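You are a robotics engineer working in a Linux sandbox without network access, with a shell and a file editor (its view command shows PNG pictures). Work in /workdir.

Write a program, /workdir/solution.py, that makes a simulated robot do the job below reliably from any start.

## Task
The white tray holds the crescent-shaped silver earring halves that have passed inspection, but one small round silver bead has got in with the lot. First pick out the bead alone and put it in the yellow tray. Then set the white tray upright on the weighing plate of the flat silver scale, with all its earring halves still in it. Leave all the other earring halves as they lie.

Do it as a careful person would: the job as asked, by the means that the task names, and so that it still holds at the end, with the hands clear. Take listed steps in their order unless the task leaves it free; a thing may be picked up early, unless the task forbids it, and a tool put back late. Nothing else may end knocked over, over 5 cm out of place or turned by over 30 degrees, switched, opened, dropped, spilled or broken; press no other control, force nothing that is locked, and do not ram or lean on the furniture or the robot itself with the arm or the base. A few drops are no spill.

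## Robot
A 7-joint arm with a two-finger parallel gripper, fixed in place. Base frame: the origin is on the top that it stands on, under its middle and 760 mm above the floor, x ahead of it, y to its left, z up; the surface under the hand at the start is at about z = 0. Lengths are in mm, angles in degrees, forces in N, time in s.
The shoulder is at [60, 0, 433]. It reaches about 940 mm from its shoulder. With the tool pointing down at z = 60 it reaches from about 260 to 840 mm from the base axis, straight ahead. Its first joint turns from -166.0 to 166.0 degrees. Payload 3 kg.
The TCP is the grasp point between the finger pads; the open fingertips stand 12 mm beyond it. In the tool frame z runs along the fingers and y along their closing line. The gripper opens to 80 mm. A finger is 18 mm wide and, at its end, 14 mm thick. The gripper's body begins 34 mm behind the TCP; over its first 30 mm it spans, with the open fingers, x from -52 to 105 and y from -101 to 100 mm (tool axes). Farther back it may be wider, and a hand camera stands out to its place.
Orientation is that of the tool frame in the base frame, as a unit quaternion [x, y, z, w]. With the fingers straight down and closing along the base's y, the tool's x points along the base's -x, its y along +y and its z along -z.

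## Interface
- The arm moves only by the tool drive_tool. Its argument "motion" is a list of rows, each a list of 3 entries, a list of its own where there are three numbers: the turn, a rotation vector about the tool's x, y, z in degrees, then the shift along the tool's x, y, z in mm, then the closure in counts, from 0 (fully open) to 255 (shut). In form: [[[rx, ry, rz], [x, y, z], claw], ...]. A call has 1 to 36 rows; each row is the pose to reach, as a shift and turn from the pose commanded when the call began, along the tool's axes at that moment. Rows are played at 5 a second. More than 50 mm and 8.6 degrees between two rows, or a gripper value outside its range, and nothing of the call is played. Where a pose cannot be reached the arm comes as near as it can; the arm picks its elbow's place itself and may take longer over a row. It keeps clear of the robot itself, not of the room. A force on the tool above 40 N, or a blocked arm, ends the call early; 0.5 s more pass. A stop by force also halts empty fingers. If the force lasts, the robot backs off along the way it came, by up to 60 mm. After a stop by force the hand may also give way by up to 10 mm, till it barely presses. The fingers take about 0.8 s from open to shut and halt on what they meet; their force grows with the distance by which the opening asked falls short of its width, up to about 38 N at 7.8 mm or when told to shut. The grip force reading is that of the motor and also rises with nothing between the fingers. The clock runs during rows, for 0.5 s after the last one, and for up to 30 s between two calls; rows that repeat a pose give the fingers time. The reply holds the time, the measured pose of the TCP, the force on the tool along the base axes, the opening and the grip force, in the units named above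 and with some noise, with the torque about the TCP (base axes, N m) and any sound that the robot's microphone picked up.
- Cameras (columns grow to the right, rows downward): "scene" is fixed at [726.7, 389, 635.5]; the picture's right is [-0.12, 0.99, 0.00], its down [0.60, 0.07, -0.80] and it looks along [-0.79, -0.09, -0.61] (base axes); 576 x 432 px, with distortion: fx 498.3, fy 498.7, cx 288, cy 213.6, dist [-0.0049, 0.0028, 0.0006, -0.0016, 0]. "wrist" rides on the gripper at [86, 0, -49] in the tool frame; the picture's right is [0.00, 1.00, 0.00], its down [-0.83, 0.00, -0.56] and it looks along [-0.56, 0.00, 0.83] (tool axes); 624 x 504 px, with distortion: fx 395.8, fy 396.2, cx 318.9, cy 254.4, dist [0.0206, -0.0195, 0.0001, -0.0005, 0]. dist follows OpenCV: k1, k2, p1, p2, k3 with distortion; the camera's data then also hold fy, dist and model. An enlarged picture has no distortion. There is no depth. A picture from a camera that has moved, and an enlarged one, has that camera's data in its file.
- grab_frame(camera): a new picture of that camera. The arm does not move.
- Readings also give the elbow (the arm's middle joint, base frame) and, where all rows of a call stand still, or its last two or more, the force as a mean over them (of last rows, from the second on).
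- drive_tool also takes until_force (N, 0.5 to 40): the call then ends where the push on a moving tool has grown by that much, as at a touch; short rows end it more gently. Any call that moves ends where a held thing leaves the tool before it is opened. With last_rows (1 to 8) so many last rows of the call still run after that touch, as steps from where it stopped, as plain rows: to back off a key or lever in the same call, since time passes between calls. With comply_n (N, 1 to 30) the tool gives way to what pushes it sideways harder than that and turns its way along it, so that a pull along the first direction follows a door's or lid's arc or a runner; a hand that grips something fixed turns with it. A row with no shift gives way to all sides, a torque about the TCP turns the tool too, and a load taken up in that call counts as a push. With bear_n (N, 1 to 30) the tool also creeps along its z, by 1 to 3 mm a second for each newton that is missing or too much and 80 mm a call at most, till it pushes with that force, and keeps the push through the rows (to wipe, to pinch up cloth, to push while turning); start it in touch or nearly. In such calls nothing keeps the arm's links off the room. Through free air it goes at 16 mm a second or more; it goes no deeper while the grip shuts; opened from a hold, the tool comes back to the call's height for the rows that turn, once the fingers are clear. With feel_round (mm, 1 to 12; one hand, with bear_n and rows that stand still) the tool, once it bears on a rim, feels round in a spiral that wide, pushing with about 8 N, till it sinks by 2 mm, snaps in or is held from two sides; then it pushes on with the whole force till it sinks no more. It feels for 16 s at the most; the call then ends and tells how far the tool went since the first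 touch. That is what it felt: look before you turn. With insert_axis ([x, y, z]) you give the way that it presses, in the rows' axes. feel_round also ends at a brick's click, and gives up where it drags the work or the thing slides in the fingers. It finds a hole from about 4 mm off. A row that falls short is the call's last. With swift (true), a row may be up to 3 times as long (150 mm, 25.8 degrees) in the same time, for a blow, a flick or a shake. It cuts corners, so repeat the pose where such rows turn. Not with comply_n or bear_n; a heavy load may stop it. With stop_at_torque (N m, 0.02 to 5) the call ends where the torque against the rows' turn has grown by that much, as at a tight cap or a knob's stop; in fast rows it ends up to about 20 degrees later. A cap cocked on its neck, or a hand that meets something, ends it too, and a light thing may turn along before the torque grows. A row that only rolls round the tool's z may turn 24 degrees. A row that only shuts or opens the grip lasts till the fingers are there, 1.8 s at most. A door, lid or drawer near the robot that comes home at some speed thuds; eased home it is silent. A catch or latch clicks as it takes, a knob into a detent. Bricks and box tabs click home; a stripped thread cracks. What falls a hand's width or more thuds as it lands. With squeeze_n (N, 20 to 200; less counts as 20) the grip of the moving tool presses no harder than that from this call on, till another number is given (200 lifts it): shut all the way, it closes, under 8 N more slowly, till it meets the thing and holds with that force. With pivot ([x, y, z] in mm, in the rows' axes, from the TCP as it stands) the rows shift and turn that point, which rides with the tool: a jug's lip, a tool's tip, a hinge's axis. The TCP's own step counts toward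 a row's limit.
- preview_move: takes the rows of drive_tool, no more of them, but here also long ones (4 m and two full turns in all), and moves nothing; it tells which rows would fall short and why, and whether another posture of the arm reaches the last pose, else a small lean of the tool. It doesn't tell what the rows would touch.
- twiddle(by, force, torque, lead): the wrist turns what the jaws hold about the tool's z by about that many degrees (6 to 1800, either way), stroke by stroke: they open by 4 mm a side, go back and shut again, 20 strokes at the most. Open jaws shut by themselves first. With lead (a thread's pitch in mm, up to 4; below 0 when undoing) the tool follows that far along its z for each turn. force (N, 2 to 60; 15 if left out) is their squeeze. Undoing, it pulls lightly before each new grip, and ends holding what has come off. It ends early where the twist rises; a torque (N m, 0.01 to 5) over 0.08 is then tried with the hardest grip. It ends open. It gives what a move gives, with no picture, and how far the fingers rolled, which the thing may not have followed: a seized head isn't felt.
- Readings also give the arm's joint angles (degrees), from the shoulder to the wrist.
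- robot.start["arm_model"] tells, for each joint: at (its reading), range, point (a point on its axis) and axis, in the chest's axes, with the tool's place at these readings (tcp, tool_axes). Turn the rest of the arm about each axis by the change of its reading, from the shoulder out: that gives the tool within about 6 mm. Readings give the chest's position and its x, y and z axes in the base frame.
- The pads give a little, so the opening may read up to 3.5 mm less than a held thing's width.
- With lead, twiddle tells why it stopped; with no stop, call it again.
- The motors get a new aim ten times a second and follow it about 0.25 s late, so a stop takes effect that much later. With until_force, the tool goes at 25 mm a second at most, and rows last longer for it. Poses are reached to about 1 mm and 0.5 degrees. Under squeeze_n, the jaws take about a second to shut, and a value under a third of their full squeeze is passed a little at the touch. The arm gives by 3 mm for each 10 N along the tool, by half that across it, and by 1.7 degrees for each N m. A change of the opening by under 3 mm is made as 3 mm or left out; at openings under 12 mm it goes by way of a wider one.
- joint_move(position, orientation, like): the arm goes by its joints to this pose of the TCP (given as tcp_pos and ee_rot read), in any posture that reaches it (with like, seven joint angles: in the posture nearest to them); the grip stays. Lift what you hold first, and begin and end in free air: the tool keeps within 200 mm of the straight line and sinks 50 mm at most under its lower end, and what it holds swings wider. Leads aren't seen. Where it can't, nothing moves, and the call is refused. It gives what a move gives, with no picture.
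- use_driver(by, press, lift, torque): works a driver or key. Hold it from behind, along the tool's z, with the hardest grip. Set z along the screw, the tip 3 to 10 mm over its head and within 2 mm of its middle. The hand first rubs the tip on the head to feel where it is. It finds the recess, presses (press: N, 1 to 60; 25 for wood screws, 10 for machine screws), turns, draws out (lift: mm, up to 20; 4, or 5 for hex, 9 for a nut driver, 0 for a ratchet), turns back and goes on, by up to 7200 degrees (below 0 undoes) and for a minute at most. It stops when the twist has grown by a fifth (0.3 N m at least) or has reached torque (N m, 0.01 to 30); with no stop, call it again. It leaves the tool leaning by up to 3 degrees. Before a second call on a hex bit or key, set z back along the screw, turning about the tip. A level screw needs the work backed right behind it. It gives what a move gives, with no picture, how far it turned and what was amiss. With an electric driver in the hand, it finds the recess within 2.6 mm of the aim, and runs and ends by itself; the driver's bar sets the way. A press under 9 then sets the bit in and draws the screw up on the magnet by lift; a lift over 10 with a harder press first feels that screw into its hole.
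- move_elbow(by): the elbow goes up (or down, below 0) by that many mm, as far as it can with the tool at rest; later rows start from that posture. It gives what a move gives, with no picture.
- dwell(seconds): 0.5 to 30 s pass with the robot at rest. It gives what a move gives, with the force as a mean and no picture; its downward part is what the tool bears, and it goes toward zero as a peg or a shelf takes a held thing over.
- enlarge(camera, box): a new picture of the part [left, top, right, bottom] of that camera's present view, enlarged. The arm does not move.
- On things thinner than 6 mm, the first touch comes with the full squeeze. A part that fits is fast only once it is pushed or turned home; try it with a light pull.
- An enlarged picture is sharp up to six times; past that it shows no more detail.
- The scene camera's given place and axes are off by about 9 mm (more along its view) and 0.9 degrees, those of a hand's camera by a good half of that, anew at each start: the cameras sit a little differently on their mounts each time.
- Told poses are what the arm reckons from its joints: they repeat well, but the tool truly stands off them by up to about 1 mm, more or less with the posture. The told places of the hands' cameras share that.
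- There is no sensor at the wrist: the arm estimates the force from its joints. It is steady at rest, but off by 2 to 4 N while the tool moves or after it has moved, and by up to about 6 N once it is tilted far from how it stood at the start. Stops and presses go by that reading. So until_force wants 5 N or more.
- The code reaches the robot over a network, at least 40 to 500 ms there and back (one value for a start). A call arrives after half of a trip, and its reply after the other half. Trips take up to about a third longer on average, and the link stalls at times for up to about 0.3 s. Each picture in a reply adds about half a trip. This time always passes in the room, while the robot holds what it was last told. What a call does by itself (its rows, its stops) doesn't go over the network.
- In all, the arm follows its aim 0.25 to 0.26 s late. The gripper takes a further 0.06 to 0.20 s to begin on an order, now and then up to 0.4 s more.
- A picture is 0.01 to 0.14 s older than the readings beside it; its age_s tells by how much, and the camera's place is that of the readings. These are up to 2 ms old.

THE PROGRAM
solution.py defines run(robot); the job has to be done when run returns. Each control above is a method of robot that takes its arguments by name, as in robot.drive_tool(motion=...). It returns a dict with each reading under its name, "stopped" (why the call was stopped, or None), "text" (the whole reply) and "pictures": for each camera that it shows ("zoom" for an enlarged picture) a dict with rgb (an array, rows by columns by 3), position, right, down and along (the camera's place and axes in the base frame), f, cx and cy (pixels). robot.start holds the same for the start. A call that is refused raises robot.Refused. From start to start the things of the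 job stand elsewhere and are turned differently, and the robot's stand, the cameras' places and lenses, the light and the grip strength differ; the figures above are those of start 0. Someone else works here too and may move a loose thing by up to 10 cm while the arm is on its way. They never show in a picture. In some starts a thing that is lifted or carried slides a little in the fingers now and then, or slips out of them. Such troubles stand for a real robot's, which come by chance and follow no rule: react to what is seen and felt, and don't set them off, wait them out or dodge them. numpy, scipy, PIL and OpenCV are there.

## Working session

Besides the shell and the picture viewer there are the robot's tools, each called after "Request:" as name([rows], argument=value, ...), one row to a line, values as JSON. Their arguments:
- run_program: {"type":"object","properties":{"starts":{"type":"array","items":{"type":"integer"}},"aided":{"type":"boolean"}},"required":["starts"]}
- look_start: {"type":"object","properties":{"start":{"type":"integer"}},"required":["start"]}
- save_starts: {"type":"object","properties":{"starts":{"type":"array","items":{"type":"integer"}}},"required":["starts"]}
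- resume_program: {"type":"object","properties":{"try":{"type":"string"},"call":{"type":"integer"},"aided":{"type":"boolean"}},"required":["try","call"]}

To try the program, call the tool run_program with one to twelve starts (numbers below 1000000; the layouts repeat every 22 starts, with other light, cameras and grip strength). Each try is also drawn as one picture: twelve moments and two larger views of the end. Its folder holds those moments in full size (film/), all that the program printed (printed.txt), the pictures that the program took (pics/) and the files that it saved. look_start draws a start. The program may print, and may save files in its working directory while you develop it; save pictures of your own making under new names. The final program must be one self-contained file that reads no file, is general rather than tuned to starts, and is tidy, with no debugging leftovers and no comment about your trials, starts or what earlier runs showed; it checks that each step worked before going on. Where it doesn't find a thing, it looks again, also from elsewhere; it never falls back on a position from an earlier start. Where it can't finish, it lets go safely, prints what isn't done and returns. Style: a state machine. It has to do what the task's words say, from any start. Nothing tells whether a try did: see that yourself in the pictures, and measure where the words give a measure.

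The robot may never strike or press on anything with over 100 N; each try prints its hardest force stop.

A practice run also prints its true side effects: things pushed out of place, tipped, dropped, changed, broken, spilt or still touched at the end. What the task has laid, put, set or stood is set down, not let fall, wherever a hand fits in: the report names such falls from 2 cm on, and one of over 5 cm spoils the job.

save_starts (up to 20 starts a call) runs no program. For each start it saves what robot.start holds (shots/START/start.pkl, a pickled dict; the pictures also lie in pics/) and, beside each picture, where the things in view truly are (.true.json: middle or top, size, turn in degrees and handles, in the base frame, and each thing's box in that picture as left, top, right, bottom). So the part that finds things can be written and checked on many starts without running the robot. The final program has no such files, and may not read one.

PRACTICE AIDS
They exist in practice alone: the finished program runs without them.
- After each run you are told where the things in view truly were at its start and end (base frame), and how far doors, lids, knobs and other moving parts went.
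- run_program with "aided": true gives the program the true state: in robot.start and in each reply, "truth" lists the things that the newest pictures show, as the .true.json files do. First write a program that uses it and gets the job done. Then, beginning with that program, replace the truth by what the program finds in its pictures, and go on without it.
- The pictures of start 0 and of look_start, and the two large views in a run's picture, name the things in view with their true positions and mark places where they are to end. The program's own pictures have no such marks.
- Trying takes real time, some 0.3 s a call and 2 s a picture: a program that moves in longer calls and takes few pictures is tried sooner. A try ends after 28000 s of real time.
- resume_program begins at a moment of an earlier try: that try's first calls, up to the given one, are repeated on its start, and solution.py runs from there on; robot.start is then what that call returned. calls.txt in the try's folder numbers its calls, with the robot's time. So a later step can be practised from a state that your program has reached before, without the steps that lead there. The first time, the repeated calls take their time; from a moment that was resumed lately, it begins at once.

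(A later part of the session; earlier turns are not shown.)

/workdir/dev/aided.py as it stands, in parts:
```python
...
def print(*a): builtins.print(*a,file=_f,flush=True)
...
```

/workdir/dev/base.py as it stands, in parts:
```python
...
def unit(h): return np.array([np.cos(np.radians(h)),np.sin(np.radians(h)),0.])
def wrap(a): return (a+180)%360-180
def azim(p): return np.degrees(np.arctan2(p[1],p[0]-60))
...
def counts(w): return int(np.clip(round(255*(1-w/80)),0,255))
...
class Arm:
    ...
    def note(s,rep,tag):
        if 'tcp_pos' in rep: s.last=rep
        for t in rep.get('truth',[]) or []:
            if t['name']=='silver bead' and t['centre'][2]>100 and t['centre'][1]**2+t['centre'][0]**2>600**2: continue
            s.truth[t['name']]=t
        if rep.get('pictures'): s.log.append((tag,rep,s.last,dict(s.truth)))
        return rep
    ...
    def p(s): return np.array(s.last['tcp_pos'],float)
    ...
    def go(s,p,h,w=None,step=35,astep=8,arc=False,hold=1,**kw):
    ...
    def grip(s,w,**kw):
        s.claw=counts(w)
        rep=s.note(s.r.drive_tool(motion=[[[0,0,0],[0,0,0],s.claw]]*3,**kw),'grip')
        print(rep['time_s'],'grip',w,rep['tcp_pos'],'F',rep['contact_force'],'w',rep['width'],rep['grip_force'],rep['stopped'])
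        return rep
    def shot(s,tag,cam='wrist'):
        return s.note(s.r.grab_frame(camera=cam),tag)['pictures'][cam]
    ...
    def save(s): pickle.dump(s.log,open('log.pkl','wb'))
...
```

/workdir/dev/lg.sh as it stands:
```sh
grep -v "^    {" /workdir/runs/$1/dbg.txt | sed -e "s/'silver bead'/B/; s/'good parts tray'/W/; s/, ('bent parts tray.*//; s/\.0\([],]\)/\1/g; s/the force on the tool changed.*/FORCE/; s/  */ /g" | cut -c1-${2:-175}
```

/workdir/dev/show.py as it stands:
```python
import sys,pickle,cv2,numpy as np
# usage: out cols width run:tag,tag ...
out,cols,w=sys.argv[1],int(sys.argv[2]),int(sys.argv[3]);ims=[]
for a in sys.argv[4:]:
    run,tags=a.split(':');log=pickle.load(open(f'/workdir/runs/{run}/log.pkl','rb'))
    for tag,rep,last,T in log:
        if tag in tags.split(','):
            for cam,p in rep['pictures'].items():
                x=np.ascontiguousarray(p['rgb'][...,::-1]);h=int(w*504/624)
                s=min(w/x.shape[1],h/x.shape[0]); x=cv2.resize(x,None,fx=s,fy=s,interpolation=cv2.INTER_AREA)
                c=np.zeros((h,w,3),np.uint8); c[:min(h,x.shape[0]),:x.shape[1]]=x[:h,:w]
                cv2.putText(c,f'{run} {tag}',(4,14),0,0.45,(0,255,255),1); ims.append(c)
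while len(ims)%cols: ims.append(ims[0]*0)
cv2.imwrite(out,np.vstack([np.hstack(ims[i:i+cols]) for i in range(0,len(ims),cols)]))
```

```bash
cd /workdir; sh dev/lg.sh 006_start7 | sed -n '9,36p'; echo;  sh dev/lg.sh 006_start23 | head -5; for s in 1 2 3 6 8 9 10 11 12 26; do echo $s $(sh dev/lg.sh 006_start$s | grep -E "TRUTH (hover|lifted|overyellow)" | sed 's/, (W.*//; s/TRUTH//'); done
```

```text
TRUTH hover [(B, [297, 190, 9], 45, 0), (W, [269, 177, 10], 48, 0)
17.8 go [297. 190. 48.] 33.7 -> [297.6, 190.6, 48.4] 33.8 [41, 35, -4, 162, -10, -17, -167] F [0.3, -0.4, 0.2] w 21.8 0.0 None
TRUTH hover [(B, [297, 190, 9], 45, 0), (W, [269, 177, 10], 48, 0)
20.2 go [297. 190. 48.] 33.7 -> [296.8, 190.3, 48.2] 33.8 [42, 34, -5, 162, -9, -16, -167] F [1, -0.3, -0.4] w 21.8 0.1 None
22.2 go [297. 190. 17.2] 33.7 -> [297.2, 190.4, 32.1] 33.8 [42, 39, -5, 160, -10, -19, -167] F [1.3, -0.6, 2.3] w 21.8 0.0 stopped in row 5: FORCE
TRUTH low [(B, [297, 190, 9], 45, 0), (W, [269, 177, 10], 48, 0)
25.1 grip 0 [296.8, 189.9, 32.4] F [0.2, -0.4, 1] w 0.0 0.0 None
27.1 go [296.8 189.9 44. ] 33.7 -> [296.5, 189.5, 43.6] 33.8 [42, 36, -5, 162, -10, -18, -166] F [0.8, -0.4, 0.3] w 0.0 0.1 None
TRUTH lifted [(B, [295, 192, 9], 45, 0), (W, [267, 179, 10], 49, 0)
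29.1 go [296.5 189.5 60. ] 33.7 -> [296.3, 189.9, 59.9] 33.4 [42, 32, -5, 163, -10, -15, -166] F [1.4, -1.5, -0.3] w 40.0 0.1 None
TRUTH lost [(B, [295, 192, 9], 45, 0), (W, [267, 179, 10], 49, 0)
31.5 go [295. 192. 48.] 34.2 -> [295.1, 191.8, 48.3] 34.3 [42, 35, -5, 162, -10, -17, -166] F [1, -1.2, 0.8] w 22.0 0.0 None
TRUTH hover [(B, [295, 192, 9], 45, 0), (W, [267, 179, 10], 49, 0)
34.0 go [295. 192. 48.] 34.2 -> [295.9, 192.5, 47.9] 34.3 [42, 35, -5, 162, -10, -16, -166] F [0.8, -1.6, 0.6] w 22.0 0.1 None
36.1 go [295. 192. 17.2] 34.2 -> [295.7, 192.5, 32.3] 34.3 [42, 39, -5, 160, -11, -19, -166] F [2, 0.1, 2] w 22.0 0.0 stopped in row 5: FORCE
TRUTH low [(B, [295, 192, 9], 45, 0), (W, [267, 179, 10], 49, 0)
38.7 grip 0 [295.5, 192.1, 32.4] F [1.6, -0.5, 0.2] w 0.8 0.0 None
40.9 go [295.5 192.1 44. ] 34.2 -> [295.2, 191.7, 43.8] 34.3 [42, 36, -6, 162, -11, -18, -166] F [0.8, 0.1, -0.4] w 0.8 0.1 None
TRUTH lifted [(B, [292, 196, 9], 46, 0), (W, [264, 182, 10], 50, 0)
42.9 go [295.2 191.7 60. ] 34.2 -> [295.1, 191.7, 60.1] 34.3 [42, 32, -6, 163, -12, -16, -166] F [1.5, -0.9, -0.1] w 39.8 0.1 None
TRUTH lost [(B, [292, 196, 9], 46, 0), (W, [264, 182, 10], 50, 0)
45.4 go [292. 196. 48.] 35.2 -> [291.6, 196.3, 47.6] 35.2 [44, 35, -6, 162, -12, -17, -165] F [1.1, -0.8, 0.1] w 21.8 0.2 None
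TRUTH hover [(B, [292, 196, 9], 46, 0), (W, [264, 182, 10], 50, 0)
47.9 go [292. 196. 48.] 35.2 -> [291.6, 196.2, 47.6] 35.2 [44, 35, -6, 162, -12, -17, -165] F [1.2, -0.8, 0.1] w 21.8 0.0 None
49.8 go [292. 196. 17.2] 35.2 -> [293.1, 195.5, 32] 35.2 [45, 39, -6, 160, -11, -19, -165] F [0.8, -1, 3.6] w 21.8 0.0 stopped in row 6: FORCE
TRUTH low [(B, [292, 196, 9], 46, 0), (W, [264, 182, 10], 50, 0)
52.5 grip 0 [292.8, 195.7, 31.6] F [1, -1.4, 0.9] w 0.0 0.0 None
54.6 go [292.8 195.7 44. ] 35.2 -> [292.5, 195.7, 43.7] 35.2 [44, 36, -6, 161, -12, -17, -165] F [0.7, -0.6, 0.3] w 0.0 0.1 None

1.0 go [-91. 323.2 300. ] 180.0 -> [-90.6, 323.3, 300] 180.0 [50, -50, 70, 158, 56, 61, 74] F [-1.2, 0.3, -0.9] w 80.1 0.1 None
4.1 go [ 65.4 340. 320. ] -80.9 -> [-24, 338.7, 308.2] -137.5 [29, -84, 75, 156, 74, 91, 10] F [-0.8, 1, 0.5] w 80.1 0.1 None
TRUTH over [(B, [62, 318, 9], 90, 0), (W, [65, 315, 10], 93, 0)
5.6 go [ 65.3 335. 170. ] -0.9 -> [-24.2, 338.7, 308.2] -137.8 [29, -84, 75, 156, 74, 91, 10] F [-0.7, 1, 0.5] w 80.1 0.0 None
TRUTH v1 [(B, [62, 318, 9], 90, 0), (W, [65, 315, 10], 93, 0)
1 hover [(B, [62, 318, 9], 90, 0) lifted [(B, [62, 318, 35], 89, 0) overyellow [(B, [69, 484, 36], 88, 0)
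2 hover [(B, [304, 216, 9], 45, 0) lifted [(B, [304, 216, 35], 45, 1) overyellow [(B, [412, 311, 36], 44, 0)
3 hover [(B, [269, 181, 9], 45, 0) lifted [(B, [268, 180, 35], 44, 0) overyellow [(B, [409, 321, 35], 46, 0)
6 hover [(B, [304, 216, 9], 45, 0) lifted [(B, [305, 217, 36], 45, 0) overyellow [(B, [389, 305, 36], 46, 0)
8 hover [(B, [304, 216, 9], 45, 0) lifted [(B, [304, 217, 36], 43, 0) overyellow [(B, [389, 305, 35], 45, 0)
9 hover [(B, [269, 181, 9], 45, 0) lifted [(B, [269, 181, 36], 44, 0) overyellow [(B, [354, 268, 35], 41, 0)
10 hover [(B, [304, 216, 9], 45, 0) lifted [(B, [304, 216, 35], 44, 0) overyellow [(B, [389, 304, 35], 46, 1)
11 hover [(B, [269, 181, 9], 45, 0) lifted [(B, [269, 181, 36], 44, 0) overyellow [(B, [354, 269, 36], 46, 0)
12 hover [(B, [304, 216, 9], 45, 0) lifted [(B, [304, 217, 35], 45, 0) overyellow [(B, [388, 305, 35], 46, 0)
26 hover [(B, [181, -198, 9], -45, 0) lifted [(B, [181, -197, 35], -46, 1) overyellow [(B, [273, -313, 35], -42, 0)
```

```bash
cd /workdir; python3 dev/show.py /tmp/x.png 6 320 006_start3:wallshut,traylifted,trayover,endz 006_start10:wallshut,traylifted,trayover,endz 006_start12:wallshut,traylifted,trayover,endz 006_start6:wallshut,traylifted,trayover; python3 - <<'E'
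import pickle
for s in (3,10,12,6):
    print(s)
    for tag,rep,last,T in pickle.load(open(f'/workdir/runs/006_start{s}/log.pkl','rb')):
        if tag in('wallshut','traylifted','trayover') :
            print('  ',tag,[(t['centre'],t['tilt']) for t in rep['truth'] if 'set-aside' in t['name']])
E
```

```text
3
   wallshut [([254.0, 140.0, 5.0], 0), ([235.0, 154.0, 5.0], 0), ([272.0, 217.0, 5.0], 0), ([228.0, 177.0, 5.0], 0)]
   traylifted [([245.0, 148.0, 36.0], 1), ([219.0, 160.0, 36.0], 179), ([225.0, 210.0, 1.0], 180), ([238.0, 221.0, 1.0], 0)]
   traylifted [([245.0, 148.0, 36.0], 1), ([219.0, 160.0, 36.0], 179), ([225.0, 210.0, 1.0], 180), ([238.0, 221.0, 1.0], 0)]
   trayover [([417.0, 122.0, 34.0], 1), ([430.0, 147.0, 34.0], 179), ([225.0, 210.0, 1.0], 180), ([238.0, 221.0, 1.0], 0)]
   trayover [([417.0, 122.0, 34.0], 1), ([430.0, 147.0, 34.0], 179), ([225.0, 210.0, 1.0], 180), ([238.0, 221.0, 1.0], 0)]
10
   wallshut [([288.0, 176.0, 5.0], 0), ([269.0, 189.0, 5.0], 0), ([307.0, 253.0, 5.0], 0), ([263.0, 213.0, 5.0], 0)]
   traylifted [([283.0, 179.0, 35.0], 1), ([270.0, 205.0, 36.0], 1), ([259.0, 200.0, 36.0], 1), ([283.0, 257.0, 1.0], 180)]
   traylifted [([283.0, 179.0, 35.0], 1), ([270.0, 205.0, 36.0], 1), ([259.0, 200.0, 36.0], 1), ([283.0, 257.0, 1.0], 180)]
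   trayover [([449.0, 153.0, 35.0], 0), ([475.0, 166.0, 35.0], 0), ([470.0, 177.0, 35.0], 0), ([283.0, 257.0, 1.0], 180)]
   trayover [([449.0, 153.0, 35.0], 0), ([475.0, 166.0, 35.0], 0), ([470.0, 177.0, 35.0], 0), ([283.0, 257.0, 1.0], 180)]
12
   wallshut [([289.0, 175.0, 5.0], 0), ([270.0, 189.0, 5.0], 0), ([308.0, 253.0, 5.0], 0), ([264.0, 212.0, 5.0], 0)]
   traylifted [([289.0, 175.0, 38.0], 0), ([270.0, 189.0, 38.0], 0), ([308.0, 252.0, 38.0], 0), ([264.0, 212.0, 38.0], 0)]
   traylifted [([289.0, 175.0, 38.0], 0), ([270.0, 189.0, 38.0], 0), ([308.0, 252.0, 38.0], 0), ([264.0, 212.0, 38.0], 0)]
   trayover [([442.0, 159.0, 24.0], 5), ([520.0, 141.0, 30.0], 5), ([466.0, 188.0, 25.0], 171), ([467.0, 187.0, 25.0], 19)]
   trayover [([442.0, 159.0, 24.0], 5), ([520.0, 141.0, 30.0], 5), ([467.0, 188.0, 24.0], 172), ([467.0, 187.0, 25.0], 18)]
6
   wallshut [([289.0, 175.0, 5.0], 0), ([270.0, 189.0, 5.0], 0), ([308.0, 253.0, 5.0], 0), ([264.0, 212.0, 5.0], 0)]
   traylifted [([289.0, 175.0, 31.0], 1), ([269.0, 189.0, 31.0], 1), ([307.0, 253.0, 32.0], 1), ([263.0, 212.0, 31.0], 1)]
   traylifted [([289.0, 175.0, 31.0], 1), ([269.0, 189.0, 31.0], 1), ([307.0, 253.0, 32.0], 1), ([264.0, 212.0, 31.0], 1)]
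   trayover [([317.0, 168.0, 9.0], 170), ([353.0, 238.0, 22.0], 10), ([298.0, 187.0, 9.0], 10), ([298.0, 208.0, 11.0], 10)]
   trayover [([317.0, 168.0, 9.0], 170), ([353.0, 238.0, 22.0], 10), ([298.0, 187.0, 9.0], 10), ([298.0, 208.0, 11.0], 10)]
```

View /tmp/x.png

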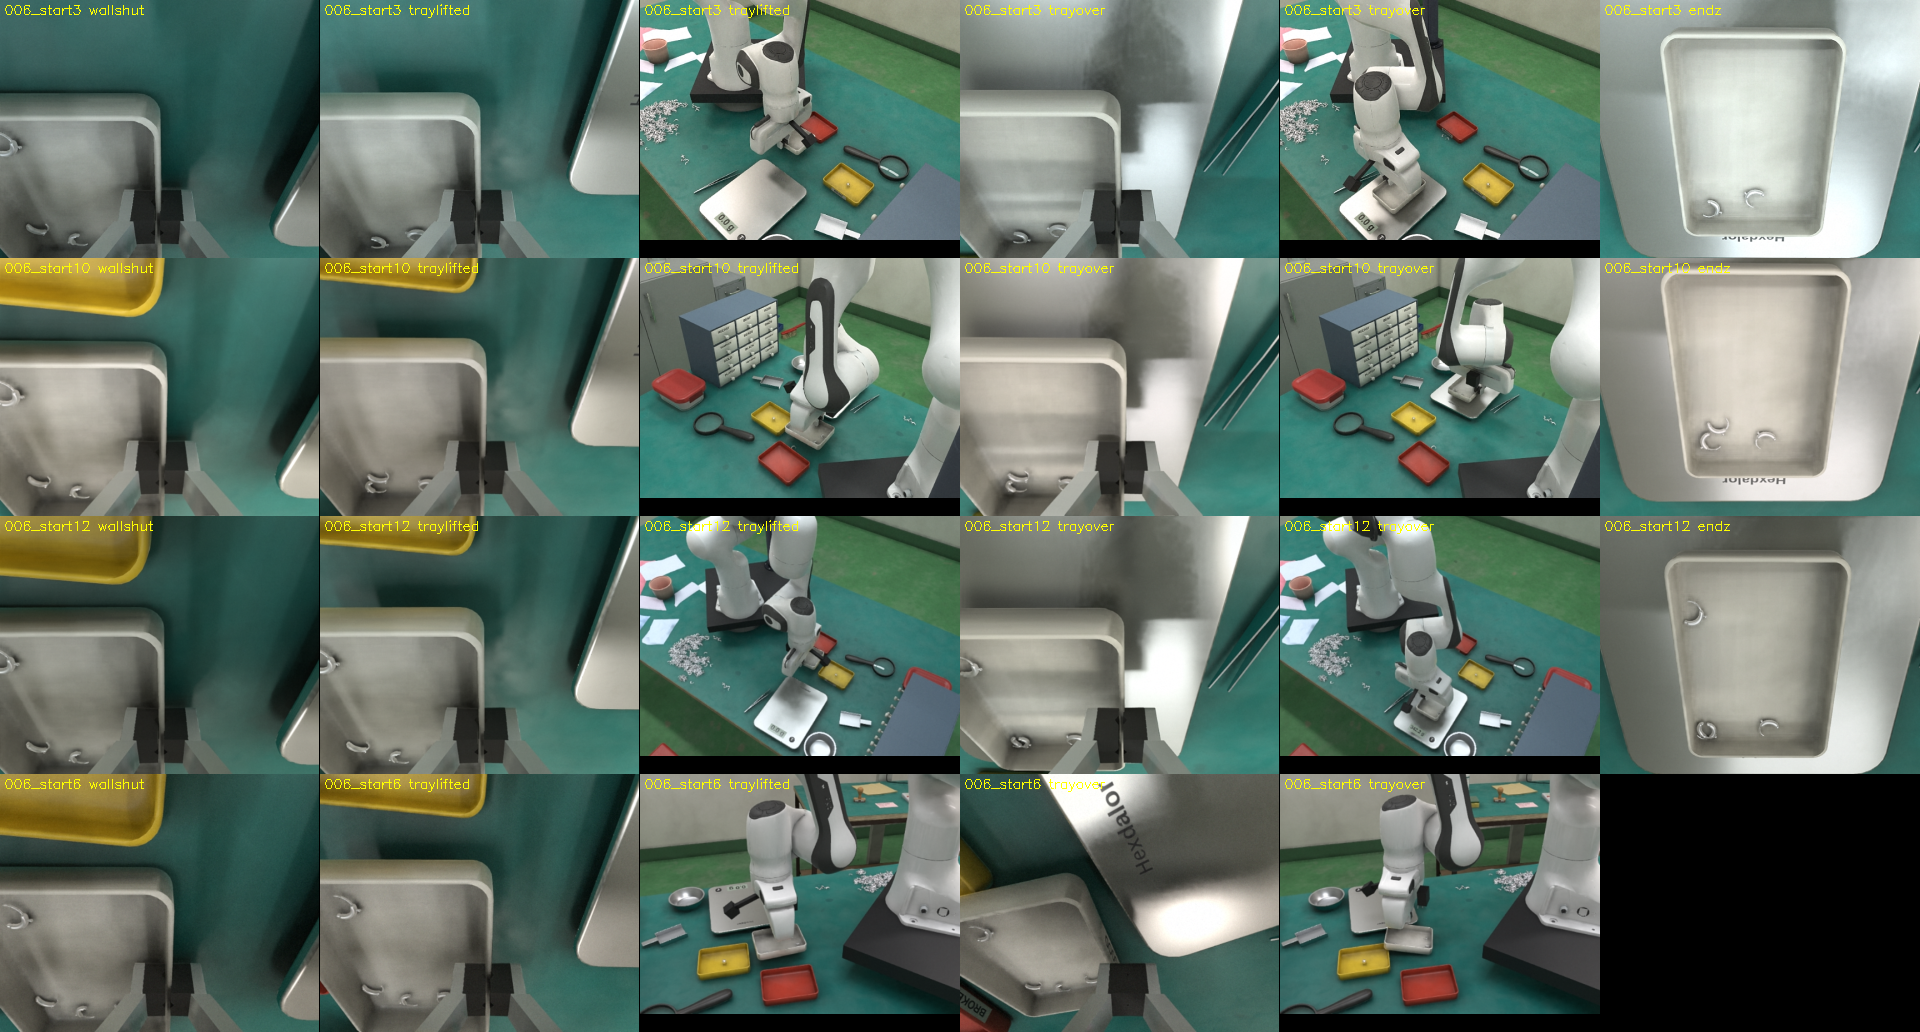

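```bash
cd /workdir; grep -nE " (48.7|51.3|53.8) s" runs/006_start3/calls.txt;  grep -nE " (45.0|46.7|48.9) s" runs/006_start10/calls.txt; cat dev/base.py > solution.py; cat >> solution.py <<'E'
def run(robot):
    a=Arm(robot);a.claw=counts(16)
    def tell():
        a.shot('t');r=a.log[-1][1]
        print('   ',[(t['name'][:4],t['centre'],t['tilt']) for t in r['truth'] if 'set-aside' in t['name'] or 'good' in t['name']])
    a.grip(0,squeeze_n=30);h=a.heading
    for k in range(9):
        rep=a.note(robot.drive_tool(motion=[[[0,0,0],[0,0,-4],255]]),'m');print(rep['time_s'],rep['tcp_pos'][2],rep['contact_force'],rep['ft_torque'],rep['width'],rep['grip_force'],rep['stopped']);tell()
    a.save()
E
```

```text
41:41 48.7 s drive_tool
43:43 51.3 s drive_tool
45:45 53.8 s drive_tool
41:41 45.0 s drive_tool
43:43 46.7 s drive_tool
45:45 48.9 s drive_tool
```

Request:
resume_program(try="006_start3", call=41, aided=true)

```text
start 3: the program ran to its end; ended at 63 s after 19 calls; force stops 0; side effects: none; picture: runs/007_start3/film.png
truly, at the start (base frame, mm): silver bead middle [269.0, 181.0, 9.0], turned 45.0 degrees; bent parts tray middle [410.0, 321.0, 10.0], turned 46.0 degrees; good parts tray middle [269.0, 177.0, 10.0], turned 48.0 degrees; bench scale pan top [446.0, 97.0, 18.0], turned 47.0 degrees; set-aside earring half middle [272.0, 218.0, 5.0], turned -95.0 degrees; magnifying glass middle [329.0, 407.0, 9.0], turned 60.0 degrees; recast drawer middle [599.0, 451.0, 178.0], slid to 0.0 (shut 0.0, open 105.0); broken parts tray middle [195.0, 251.0, 10.0], turned 41.0 degrees; samples drawer middle [599.0, 451.0, 126.0], slid to 0.0 (shut 0.0, open 105.0); set-aside earring half middle [253.0, 140.0, 5.0], turned 45.0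 degrees; parts shovel middle [536.0, 283.0, 7.0], turned -23.0 degrees; bent drawer middle [666.0, 383.0, 178.0], slid to 0.0 (shut 0.0, open 105.0); lid middle [484.0, 548.0, 51.0], turned 49.0 degrees; gold drawer middle [599.0, 451.0, 74.0], slid to 0.0 (shut 0.0, open 105.0); beads drawer middle [666.0, 383.0, 126.0], slid to 0.0 (shut 0.0, open 105.0); bench scale middle [460.0, 85.0, 9.0], turned 47.0 degrees
truly, at the end (base frame, mm): silver bead middle [411.0, 321.0, 9.0], turned 45.0 degrees; bent parts tray middle [410.0, 321.0, 10.0], turned 46.0 degrees; good parts tray middle [276.0, 171.0, 10.0], turned 49.0 degrees; bench scale pan top [446.0, 97.0, 18.0], turned 47.0 degrees; set-aside earring half middle [255.0, 138.0, 5.0], turned 45.0 degrees; set-aside earring half middle [237.0, 151.0, 5.0], turned 115.0 degrees; set-aside earring half middle [276.0, 214.0, 5.0], turned -95.0 degrees; set-aside earring half middle [235.0, 171.0, 5.0], turned -173.0 degrees; broken parts tray middle [195.0, 251.0, 10.0], turned 41.0 degrees; bench scale middle [460.0, 85.0, 9.0], turned 47.0 degrees; tweezers leaf middle [404.0, -23.0, 4.0], turned to -0.0 degrees (shut 0.0, open 6.0); steel tweezers middle [394.0, -20.0, 4.0], turned 123.0 degrees; parts shovel middle [536.0, 283.0, 7.0], turned -23.0 degrees; bench scale tare button middle [560.0, 66.0, 19.0], slid to -0.0 (shut 0.0, open 2.0); magnifying glass middle [329.0, 407.0, 9.0], turned 60.0 degrees; steel weighing dish middle [605.0, 145.0, 15.0], turned 45.0 degrees
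truly, parts that move: recast drawer slides from 0 (shut) to 105 (open) mm: 0 at the start, 0 to 0 on the way, 0 at the end; samples drawer slides from 0 (shut) to 105 (open) mm: 0 at the start, 0 to 0 on the way, 0 at the end; bent drawer slides from 0 (shut) to 105 (open) mm: 0 at the start, 0 to 0 on the way, 0 at the end; gold drawer slides from 0 (shut) to 105 (open) mm: 0 at the start, 0 to 0 on the way, 0 at the end; beads drawer slides from 0 (shut) to 105 (open) mm: 0 at the start, 0 to 0 on the way, 0 at the end; tweezers leaf turns from 0 (shut) to 6 (open) degrees: -0 at the start, -0 to -0 on the way, -0 at the end; bench scale tare button slides from 0 (shut) to 2 (open) mm: -0 at the start, -0 to -0 on the way, -0 at the end; plated drawer slides from 0 (shut) to 105 (open) mm: 0 at the start, 0 to 0 on the way, 0 at the end
50.8 grip 0 [298.1, 150.8, 17.8] F [2.0, -0.7, 0.9] w 2.4 25.0 None
51.7 22.1 [0.8, 0.5, -1.1] [-0.05, 0.16, 0.04] 2.4 25.5 None
    [('good', [269.0, 176.0, 14.0], 0), ('set-', [235.0, 153.0, 9.0], 0), ('set-', [272.0, 217.0, 9.0], 0), ('set-', [228.0, 177.0, 9.0], 0)]
53.8 26.2 [0.0, 0.7, 0.1] [-0.13, -0.15, -0.08] 2.1 21.9 None
    [('good', [269.0, 176.0, 10.0], 0), ('set-', [251.0, 142.0, 5.0], 0), ('set-', [235.0, 154.0, 5.0], 0), ('set-', [273.0, 217.0, 5.0], 0), ('set-', [229.0, 177.0, 5.0], 0)]
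55.1 30.1 [0.3, 0.2, -1.0] [-0.02, 0.09, -0.11] 2.1 21.8 None
    [('good', [269.0, 176.0, 14.0], 0), ('set-', [251.0, 142.0, 9.0], 0), ('set-', [235.0, 154.0, 9.0], 0), ('set-', [273.0, 217.0, 9.0], 0), ('set-', [229.0, 177.0, 9.0], 0)]
56.3 34.2 [-0.2, 0.9, -0.7] [-0.13, 0.0, -0.18] 2.1 22.6 None
    [('good', [269.0, 176.0, 18.0], 0), ('set-', [251.0, 142.0, 13.0], 0), ('set-', [235.0, 154.0, 13.0], 0), ('set-', [273.0, 217.0, 13.0], 0), ('set-', [229.0, 177.0, 13.0], 0)]
57.5 38.2 [-0.4, 0.6, -1.7] [0.0, 0.03, -0.06] 2.1 22.6 None
    [('good', [269.0, 176.0, 22.0], 0), ('set-', [251.0, 142.0, 17.0], 0), ('set-', [235.0, 154.0, 17.0], 0), ('set-', [273.0, 217.0, 17.0], 0), ('set-', [229.0, 177.0, 17.0], 0)]
58.7 41.6 [1.4, 0.3, -1.7] [-0.02, 0.18, -0.05] 2.1 22.4 None
    [('good', [269.0, 176.0, 25.0], 0), ('set-', [251.0, 142.0, 20.0], 0), ('set-', [235.0, 154.0, 20.0], 0), ('set-', [273.0, 217.0, 20.0], 0), ('set-', [229.0, 177.0, 20.0], 0)]
59.9 46.1 [1.5, 1.2, -1.0] [-0.16, -0.02, -0.14] 2.1 21.8 None
    [('good', [269.0, 176.0, 30.0], 0), ('set-', [251.0, 142.0, 25.0], 0), ('set-', [234.0, 154.0, 25.0], 0), ('set-', [273.0, 217.0, 25.0], 0), ('set-', [229.0, 177.0, 25.0], 0)]
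61.2 50.1 [1.1, 1.6, -1.4] [-0.18, 0.01, -0.11] 2.1 21.9 None
    [('good', [269.0, 176.0, 34.0], 0), ('set-', [251.0, 142.0, 29.0], 0), ('set-', [234.0, 153.0, 29.0], 0), ('set-', [273.0, 217.0, 29.0], 0), ('set-', [229.0, 177.0, 29.0], 0)]
62.8 54.6 [0.9, 0.8, -0.6] [0.03, 0.1, -0.09] 0.0 31.9 stopped in row 1: the held thing left the tool; the commanded pose is now the measured one
    [('good', [276.0, 171.0, 10.0], 0), ('set-', [255.0, 138.0, 5.0], 0), ('set-', [237.0, 151.0, 5.0], 0), ('set-', [276.0, 214.0, 5.0], 0), ('set-', [235.0, 171.0, 5.0], 0)]
```

```bash
cd /workdir; grep -nE " (4[0-6]\.[0-9]) s" runs/006_start3/calls.txt; cat dev/base.py > solution.py; cat >> solution.py <<'E'
def run(robot):
    a=Arm(robot);a.claw=counts(16)
    def tell(tag='t'):
        a.shot(tag);r=a.log[-1][1]
        print('   ',[(t['centre'],t['tilt']) for t in r['truth'] if 'good' in t['name']])
    def say(rep): print(rep['time_s'],rep['tcp_pos'][2],rep['contact_force'],rep['width'],rep['grip_force'],rep['stopped'])
    def row(z,w,**kw): say(a.note(robot.drive_tool(motion=[[[0,0,0],[0,0,z],counts(w)]],**kw),'m'))
    c=np.array([269,177,0.]);h=48
    a.go(c+Z*50,h,30);a.go(c+Z*18,h,30,step=5,until_force=7);tell('in')
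    for w in (38,42,46,50,54):
        row(0,w,squeeze_n=20)
    tell('spread')
    for k in range(9):
        row(-4,54);tell()
    tell('up');a.shot('up','scene')
    a.save()
E
```

```text
34:34 41.5 s drive_tool
35:35 41.7 s grab_frame
36:36 42.0 s enlarge
37:37 43.7 s drive_tool
38:38 43.9 s grab_frame
39:39 45.3 s drive_tool
40:40 46.4 s drive_tool
```

Request:
resume_program(try="006_start3", call=40, aided=true)

```text
start 3: the program ran to its end; ended at 73 s after 29 calls; force stops 0; side effects: good tray is still touched; picture: runs/008_start3/film.png
truly, at the start (base frame, mm): silver bead middle [269.0, 181.0, 9.0], turned 45.0 degrees; bent parts tray middle [410.0, 321.0, 10.0], turned 46.0 degrees; good parts tray middle [269.0, 177.0, 10.0], turned 48.0 degrees; bench scale pan top [446.0, 97.0, 18.0], turned 47.0 degrees; set-aside earring half middle [272.0, 218.0, 5.0], turned -95.0 degrees; magnifying glass middle [329.0, 407.0, 9.0], turned 60.0 degrees; recast drawer middle [599.0, 451.0, 178.0], slid to 0.0 (shut 0.0, open 105.0); broken parts tray middle [195.0, 251.0, 10.0], turned 41.0 degrees; samples drawer middle [599.0, 451.0, 126.0], slid to 0.0 (shut 0.0, open 105.0); set-aside earring half middle [253.0, 140.0, 5.0], turned 45.0 degrees; parts shovel middle [536.0, 283.0, 7.0], turned -23.0 degrees; bent drawer middle [666.0, 383.0, 178.0], slid to 0.0 (shut 0.0, open 105.0); lid middle [484.0, 548.0, 51.0], turned 49.0 degrees; gold drawer middle [599.0, 451.0, 74.0], slid to 0.0 (shut 0.0, open 105.0); beads drawer middle [666.0, 383.0, 126.0], slid to 0.0 (shut 0.0, open 105.0); bench scale middle [460.0, 85.0, 9.0], turned 47.0 degrees
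truly, at the end (base frame, mm): silver bead middle [411.0, 321.0, 9.0], turned 45.0 degrees; bent parts tray middle [410.0, 321.0, 10.0], turned 46.0 degrees; good parts tray middle [269.0, 177.0, 46.0], turned 48.0 degrees; bench scale pan top [446.0, 97.0, 18.0], turned 47.0 degrees; set-aside earring half middle [272.0, 218.0, 41.0], turned -95.0 degrees; set-aside earring half middle [253.0, 140.0, 41.0], turned 45.0 degrees; set-aside earring half middle [234.0, 154.0, 41.0], turned 115.0 degrees; set-aside earring half middle [228.0, 178.0, 41.0], turned -165.0 degrees; broken parts tray middle [195.0, 251.0, 10.0], turned 41.0 degrees; bench scale middle [460.0, 85.0, 9.0], turned 47.0 degrees; steel tweezers middle [394.0, -20.0, 4.0], turned 123.0 degrees; tweezers leaf middle [404.0, -23.0, 4.0], turned to -0.0 degrees (shut 0.0, open 6.0); magnifying glass middle [329.0, 407.0, 9.0], turned 60.0 degrees; parts shovel middle [536.0, 283.0, 7.0], turned -23.0 degrees; bench scale tare button middle [560.0, 66.0, 19.0], slid to -0.0 (shut 0.0, open 2.0); steel weighing dish middle [605.0, 145.0, 15.0], turned 45.0 degrees
truly, parts that move: recast drawer slides from 0 (shut) to 105 (open) mm: 0 at the start, 0 to 0 on the way, 0 at the end; samples drawer slides from 0 (shut) to 105 (open) mm: 0 at the start, 0 to 0 on the way, 0 at the end; bent drawer slides from 0 (shut) to 105 (open) mm: 0 at the start, 0 to 0 on the way, 0 at the end; gold drawer slides from 0 (shut) to 105 (open) mm: 0 at the start, 0 to 0 on the way, 0 at the end; beads drawer slides from 0 (shut) to 105 (open) mm: 0 at the start, 0 to 0 on the way, 0 at the end; tweezers leaf turns from 0 (shut) to 6 (open) degrees: -0 at the start, -0 to -0 on the way, -0 at the end; bench scale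 tare button slides from 0 (shut) to 2 (open) mm: -0 at the start, -0 to -0 on the way, -0 at the end; plated drawer slides from 0 (shut) to 105 (open) mm: 0 at the start, 0 to 0 on the way, 0 at the end
47.8 go [269. 177.  50.] 48 -> [268.7, 176.8, 50.2] 48.0 [41, 35, -1, 166, -2, -21, -186] F [0.3, -0.9, 0.1] w 30.1 0.0 None
50.1 go [269. 177.  18.] 48 -> [269.0, 177.1, 18.2] 48.2 [41, 43, -1, 162, -2, -26, -186] F [0.5, -0.6, 0.3] w 30.1 0.0 None
    [([269.0, 177.0, 10.0], 0)]
51.5 18.2 [0.5, -0.6, 0.4] 38.1 0.0 None
52.6 18.1 [0.5, -0.6, 0.4] 42.0 0.1 None
54.1 18.1 [0.6, -0.5, 0.4] 45.5 0.0 None
55.4 18.1 [0.4, -0.6, 0.5] 46.5 0.2 None
61.2 18.1 [0.4, -0.7, 0.4] 47.9 0.0 None
    [([269.0, 177.0, 10.0], 0)]
62.4 22.4 [0.2, -0.9, -0.6] 47.9 0.0 None
    [([269.0, 177.0, 14.0], 0)]
63.6 25.7 [1.5, -0.6, -0.7] 47.9 0.2 None
    [([268.0, 177.0, 18.0], 0)]
65.0 30.3 [0.8, -0.2, -0.2] 47.9 0.1 None
    [([269.0, 177.0, 22.0], 0)]
66.2 34.4 [0.2, 0.1, -0.5] 47.9 0.0 None
    [([269.0, 177.0, 26.0], 0)]
67.4 38.2 [0.7, 0.5, -1.3] 47.9 0.0 None
    [([269.0, 177.0, 30.0], 0)]
68.6 42.2 [1.4, -0.2, -1.5] 47.9 0.1 None
    [([269.0, 177.0, 34.0], 0)]
69.9 46.5 [0.2, 0.9, -0.8] 47.9 0.1 None
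    [([269.0, 177.0, 38.0], 0)]
71.1 50.6 [0.5, -0.2, -1.6] 47.9 0.0 None
    [([269.0, 177.0, 42.0], 0)]
72.3 54.3 [0.9, -0.1, -1.1] 47.9 0.1 None
    [([269.0, 177.0, 46.0], 0)]
    [([269.0, 177.0, 46.0], 0)]
```

```bash
cd /workdir; python3 dev/show.py /tmp/x.png 4 450 008_start3:in,spread,up
```

```text
(no output)
```

View /tmp/x.png

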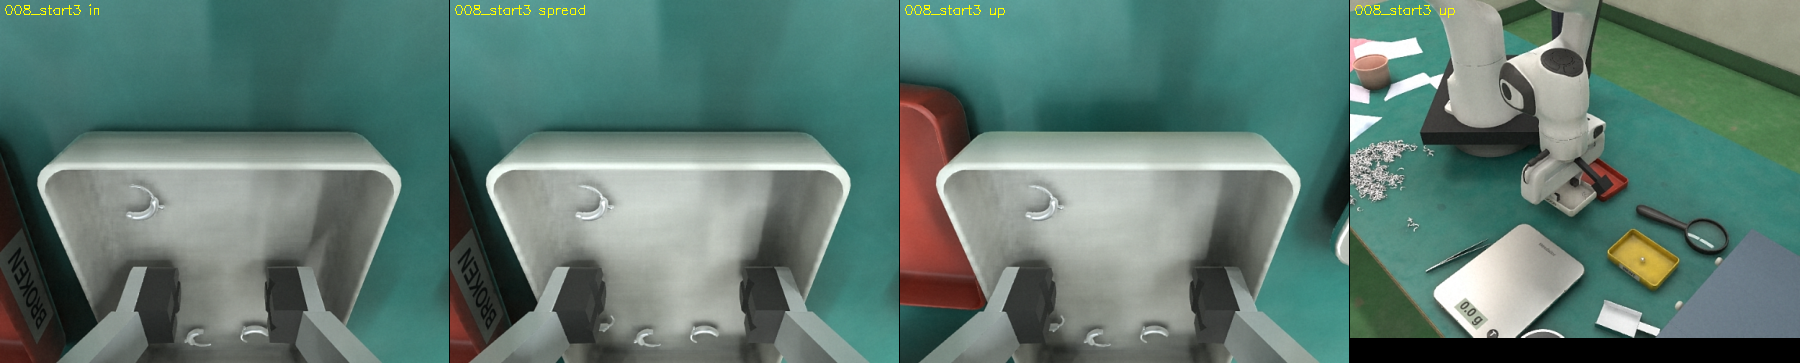

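```bash
cd /workdir; cat > dev/hold.py <<'E'
import builtins
_f=open('dbg.txt','w')
def print(*a): builtins.print(*a,file=_f,flush=True)
def run(robot):
    a=Arm(robot)
    def get(n):
        T=a.truth[n];c=np.array(T.get('centre',T.get('top')),float);h=T['yaw']
        if abs(wrap(h-azim(c)))>90:h+=180
        return c*[1,1,0],h
    c,h=get('good parts tray');u=unit(azim(c))
    a.go(a.p*[1,1,0]+Z*max(300,a.p[2]),a.heading)
    a.go(SH+u*350+Z*200,h,30,arc=True);a.go(c+u*30+Z*100,h)
    for k in range(2):
        a.shot('t');c,h=get('good parts tray')
        a.go(c+Z*50,h,36);a.go(c+Z*18,h,36,step=5,until_force=7);a.grip(54)
        out=[]
        for q in (c+Z*52,c+Z*52+unit(h-90)*120,c+Z*52,c+Z*22):
            rep=a.go(q,h,step=10);a.shot('t');T=a.truth['good parts tray']
            out.append((round(T['centre'][2]-a.p[2]+8,1),T['tilt'],a.last['width'],a.last['grip_force']))
        builtins.print(out)
        a.go(c+Z*14,h,step=3,until_force=6);a.grip(36);a.go(c+Z*80,h)
E
cat dev/base.py dev/hold.py > solution.py
```

```text
(no output)
```

Request:
run_program(starts=[6,10,12], aided=true)

```text
start 6: the program ran to its end; ended at 57 s after 33 calls; force stops 0; side effects: none; picture: runs/009_start6/film.png
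truly, at the start (base frame, mm): silver bead middle [304.0, 216.0, 9.0], turned 45.0 degrees; bent parts tray middle [389.0, 304.0, 10.0], turned 43.0 degrees; good parts tray middle [304.0, 212.0, 10.0], turned 48.0 degrees; bench scale pan top [482.0, 132.0, 18.0], turned 47.0 degrees; bench scale middle [495.0, 120.0, 9.0], turned 47.0 degrees; bench scale tare button middle [595.0, 102.0, 19.0], slid to -0.0 (shut 0.0, open 2.0); tweezers leaf middle [439.0, 12.0, 4.0], turned to -0.0 degrees (shut 0.0, open 6.0); steel tweezers middle [430.0, 15.0, 4.0], turned 123.0 degrees; steel weighing dish middle [640.0, 180.0, 15.0], turned 45.0 degrees; set-aside earring half middle [289.0, 175.0, 5.0], turned 45.0 degrees; set-aside earring half middle [270.0, 189.0, 5.0], turned 115.0 degrees; parts shovel middle [572.0, 318.0, 7.0], turned -23.0 degrees; rose drawer middle [769.0, 351.0, 178.0], slid to 0.0 (shut 0.0, open 105.0); bent drawer middle [702.0, 419.0, 178.0], slid to 0.0 (shut 0.0, open 105.0); broken parts tray middle [230.0, 286.0, 10.0], turned 41.0 degrees; rings drawer middle [769.0, 351.0, 126.0], slid to 0.0 (shut 0.0, open 105.0)
truly, at the end (base frame, mm): silver bead middle [305.0, 217.0, 9.0], turned 45.0 degrees; bent parts tray middle [389.0, 304.0, 10.0], turned 43.0 degrees; good parts tray middle [304.0, 213.0, 10.0], turned 48.0 degrees; set-aside earring half middle [289.0, 176.0, 5.0], turned 45.0 degrees; set-aside earring half middle [308.0, 253.0, 5.0], turned -95.0 degrees; set-aside earring half middle [270.0, 190.0, 5.0], turned 115.0 degrees; set-aside earring half middle [264.0, 213.0, 5.0], turned -165.0 degrees; broken parts tray middle [230.0, 286.0, 10.0], turned 41.0 degrees; bench scale middle [495.0, 120.0, 9.0],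 turned 47.0 degrees; magnifying glass middle [364.0, 442.0, 9.0], turned 60.0 degrees; parts shovel middle [572.0, 318.0, 7.0], turned -23.0 degrees; bench scale tare button middle [595.0, 102.0, 19.0], slid to -0.0 (shut 0.0, open 2.0); steel weighing dish middle [640.0, 180.0, 15.0], turned 45.0 degrees
truly, parts that move: bench scale tare button slides from 0 (shut) to 2 (open) mm: -0 at the start, -0 to -0 on the way, -0 at the end; tweezers leaf turns from 0 (shut) to 6 (open) degrees: -0 at the start, -0 to -0 on the way, -0 at the end; rose drawer slides from 0 (shut) to 105 (open) mm: 0 at the start, 0 to 0 on the way, 0 at the end; bent drawer slides from 0 (shut) to 105 (open) mm: 0 at the start, 0 to 0 on the way, 0 at the end; rings drawer slides from 0 (shut) to 105 (open) mm: 0 at the start, 0 to 0 on the way, 0 at the end; beads drawer slides from 0 (shut) to 105 (open) mm: 0 at the start, 0 to 0 on the way, 0 at the end; plated drawer slides from 0 (shut) to 105 (open) mm: 0 at the start, 0 to 0 on the way, 0 at the end; black drawer slides from 0 (shut) to 105 (open) mm: 0 at the start, 0 to 0 on the way, 0 at the end
[(np.float64(-0.4), 0, 48.0, 0.2), (np.float64(0.2), 0, 48.0, 0.1), (np.float64(0.2), 1, 48.0, 0.1), (np.float64(0.2), 0, 48.0, 0.0)]
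[(np.float64(0.0), 0, 47.8, 0.0), (np.float64(-0.2), 0, 47.8, 0.1), (np.float64(0.4), 0, 47.8, 0.1), (np.float64(-0.3), 0, 47.8, 0.1)]

start 10: the program ran to its end; ended at 58 s after 33 calls; force stops 0; side effects: none; picture: runs/009_start10/film.png
truly, at the start (base frame, mm): silver bead middle [304.0, 216.0, 9.0], turned 45.0 degrees; bent parts tray middle [389.0, 304.0, 10.0], turned 43.0 degrees; good parts tray middle [304.0, 212.0, 10.0], turned 48.0 degrees; bench scale pan top [482.0, 132.0, 18.0], turned 47.0 degrees; magnifying glass middle [364.0, 442.0, 9.0], turned 60.0 degrees; broken parts tray middle [230.0, 286.0, 10.0], turned 41.0 degrees; set-aside earring half middle [308.0, 253.0, 5.0], turned -95.0 degrees; lid middle [520.0, 583.0, 51.0], turned 49.0 degrees; recast drawer middle [634.0, 486.0, 178.0], slid to 0.0 (shut 0.0, open 105.0); set-aside earring half middle [263.0, 213.0, 5.0], turned -165.0 degrees; packing box middle [520.0, 583.0, 26.0], turned 49.0 degrees; samples drawer middle [634.0, 486.0, 126.0], slid to 0.0 (shut 0.0, open 105.0); set-aside earring half middle [270.0, 189.0, 5.0], turned 115.0 degrees; set-aside earring half middle [289.0, 175.0, 5.0], turned 45.0 degrees; gold drawer middle [634.0, 486.0, 74.0], slid to 0.0 (shut 0.0, open 105.0)
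truly, at the end (base frame, mm): silver bead middle [302.0, 216.0, 9.0], turned 45.0 degrees; bent parts tray middle [389.0, 304.0, 10.0], turned 43.0 degrees; good parts tray middle [302.0, 212.0, 10.0], turned 48.0 degrees; set-aside earring half middle [287.0, 175.0, 5.0], turned 45.0 degrees; set-aside earring half middle [306.0, 253.0, 5.0], turned -95.0 degrees; set-aside earring half middle [268.0, 189.0, 5.0], turned 115.0 degrees; set-aside earring half middle [262.0, 212.0, 5.0], turned -165.0 degrees; broken parts tray middle [230.0, 286.0, 10.0], turned 41.0 degrees; bench scale middle [495.0, 120.0, 9.0], turned 47.0 degrees; steel tweezers middle [430.0, 15.0, 4.0], turned 123.0 degrees; tweezers leaf middle [439.0, 12.0, 4.0], turned to -0.0 degrees (shut 0.0, open 6.0); magnifying glass middle [364.0, 442.0, 9.0], turned 60.0 degrees; parts shovel middle [572.0, 318.0, 7.0], turned -23.0 degrees; steel weighing dish middle [640.0, 180.0, 15.0], turned 45.0 degrees; gold drawer middle [634.0, 486.0, 74.0], slid to 0.0 (shut 0.0, open 105.0); lid middle [520.0, 583.0, 51.0], turned 49.0 degrees
truly, parts that move: recast drawer slides from 0 (shut) to 105 (open) mm: 0 at the start, 0 to 0 on the way, 0 at the end; samples drawer slides from 0 (shut) to 105 (open) mm: 0 at the start, 0 to 0 on the way, 0 at the end; gold drawer slides from 0 (shut) to 105 (open) mm: 0 at the start, 0 to 0 on the way, 0 at the end; tweezers leaf turns from 0 (shut) to 6 (open) degrees: -0 at the start, -0 to -0 on the way, -0 at the end; bench scale tare button slides from 0 (shut) to 2 (open) mm: -0 at the start, -0 to -0 on the way, -0 at the end
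[(np.float64(0.2), 0, 47.2, 0.1), (np.float64(-0.4), 0, 47.2, 0.0), (np.float64(0.1), 1, 47.2, 0.1), (np.float64(0.6), 0, 47.2, 0.1)]
[(np.float64(-0.3), 1, 47.2, 0.1), (np.float64(-0.7), 0, 47.2, 0.1), (np.float64(-0.4), 0, 47.2, 0.1), (np.float64(0.0), 1, 47.2, 0.0)]

start 12: the program ran to its end; ended at 72 s after 33 calls; force stops 0; side effects: none; picture: runs/009_start12/film.png
truly, at the start (base frame, mm): silver bead middle [304.0, 216.0, 9.0], turned 45.0 degrees; bent parts tray middle [389.0, 304.0, 10.0], turned 43.0 degrees; good parts tray middle [304.0, 212.0, 10.0], turned 48.0 degrees; bench scale pan top [482.0, 132.0, 18.0], turned 47.0 degrees; broken parts tray middle [230.0, 286.0, 10.0], turned 41.0 degrees; magnifying glass middle [364.0, 442.0, 9.0], turned 60.0 degrees; set-aside earring half middle [308.0, 253.0, 5.0], turned -95.0 degrees; set-aside earring half middle [270.0, 189.0, 5.0], turned 115.0 degrees; set-aside earring half middle [289.0, 175.0, 5.0], turned 45.0 degrees
truly, at the end (base frame, mm): silver bead middle [304.0, 216.0, 9.0], turned 45.0 degrees; bent parts tray middle [389.0, 304.0, 10.0], turned 43.0 degrees; good parts tray middle [304.0, 211.0, 10.0], turned 48.0 degrees; bench scale pan top [482.0, 132.0, 18.0], turned 47.0 degrees; set-aside earring half middle [288.0, 175.0, 5.0], turned 45.0 degrees; set-aside earring half middle [308.0, 252.0, 5.0], turned -95.0 degrees; set-aside earring half middle [269.0, 189.0, 5.0], turned 115.0 degrees; set-aside earring half middle [263.0, 212.0, 5.0], turned -165.0 degrees; broken parts tray middle [230.0, 286.0, 10.0], turned 41.0 degrees; bench scale middle [495.0, 120.0, 9.0], turned 47.0 degrees; steel tweezers middle [430.0, 15.0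, 4.0], turned 123.0 degrees; tweezers leaf middle [439.0, 12.0, 4.0], turned to -0.0 degrees (shut 0.0, open 6.0); magnifying glass middle [364.0, 442.0, 9.0], turned 60.0 degrees; parts shovel middle [572.0, 318.0, 7.0], turned -23.0 degrees; bench scale tare button middle [595.0, 102.0, 19.0], slid to -0.0 (shut 0.0, open 2.0); steel weighing dish middle [640.0, 180.0, 15.0], turned 45.0 degrees
truly, parts that move: tweezers leaf turns from 0 (shut) to 6 (open) degrees: -0 at the start, -0 to -0 on the way, -0 at the end; bench scale tare button slides from 0 (shut) to 2 (open) mm: -0 at the start, -0 to -0 on the way, -0 at the end; recast drawer slides from 0 (shut) to 105 (open) mm: 0 at the start, 0 to 0 on the way, 0 at the end; gold drawer slides from 0 (shut) to 105 (open) mm: 0 at the start, 0 to 0 on the way, 0 at the end
[(np.float64(0.3), 0, 47.1, 0.0), (np.float64(-0.3), 0, 47.1, 0.2), (np.float64(-0.6), 0, 47.1, 0.1), (np.float64(0.3), 0, 47.1, 0.1)]
[(np.float64(0.0), 0, 47.1, 0.1), (np.float64(0.1), 0, 47.1, 0.1), (np.float64(-0.5), 0, 47.1, 0.3), (np.float64(-0.4), 0, 47.1, 0.1)]
```

```bash
cd /workdir; cat > dev/pinch.py <<'E'
import builtins
_f=open('dbg.txt','w');_g=open('ev.txt','w')
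def print(*a): builtins.print(*a,file=_f,flush=True)
def ev(*a): builtins.print(*a,file=_g,flush=True)
def run(robot):
    a=Arm(robot)
    def get(n):
        T=a.truth[n];c=np.array(T.get('centre',T.get('top')),float);h=T['yaw']
        if abs(wrap(h-azim(c)))>90:h+=180
        return c*[1,1,0],h
    def halves():
        c,h=get('good parts tray');r=a.log[-1][1]
        return sorted((int(round((t['centre']-c)@unit(h))),int(round((t['centre']-c)@unit(h+90))),int(wrap(t['yaw']-h)),int(t['tilt']>90)) for t in r['truth'] if 'set-aside' in t['name'])
    c,h=get('good parts tray');u=unit(azim(c));c0,h0=c,h
    a.go(a.p*[1,1,0]+Z*max(300,a.p[2]),a.heading)
    a.go(SH+u*350+Z*200,h,16,arc=True);a.go(c+u*10+Z*100,h);a.shot('t');ev(halves())
    for k in range(ROUNDS):
        name,sq,w,zg,along,lift=VAR[k%len(VAR)]
        c,h=get('good parts tray');g=c-unit(h+90)*39+unit(h)*along
        a.go(g+Z*50,h,16);a.go(g+Z*zg,h,16,step=5,until_force=7);a.grip(w,squeeze_n=sq)
        out=[];z0=a.p[2];f=(a.last['width'],a.last['grip_force'])
        g0=c0-unit(h0+90)*39+unit(h0)*along
        for q in (g+Z*(zg+lift),g0+Z*(zg+lift)-unit(h+90)*25,g0+Z*(zg+lift),g0+Z*(zg+lift)-unit(h+90)*25,g0+Z*(zg+lift)):
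            t=a.last['time_s'];rep=a.go(q,h0,step=6);a.shot('t');T=a.truth['good parts tray']
            out.append(f"{T['centre'][2]-10-a.p[2]+z0:.0f}/{T['tilt']}")
            if rep['stopped']: out.append('OUT');break
        else: a.go(a.p*[1,1,0]+Z*14,h0,step=4,until_force=6)
        a.grip(16);a.go(a.p*[1,1,0]+Z*60,a.heading);a.go(c+u*10+Z*100,h);a.shot('t')
        ev(name,f,' '.join(out),halves());a.log=a.log[-1:]
E
(cat dev/base.py; echo "ROUNDS=8;VAR=[('s200',200,0,17.3,0,24),('s20',20,0,17.3,0,24)]"; cat dev/pinch.py) > solution.py
```

```text
(no output)
```

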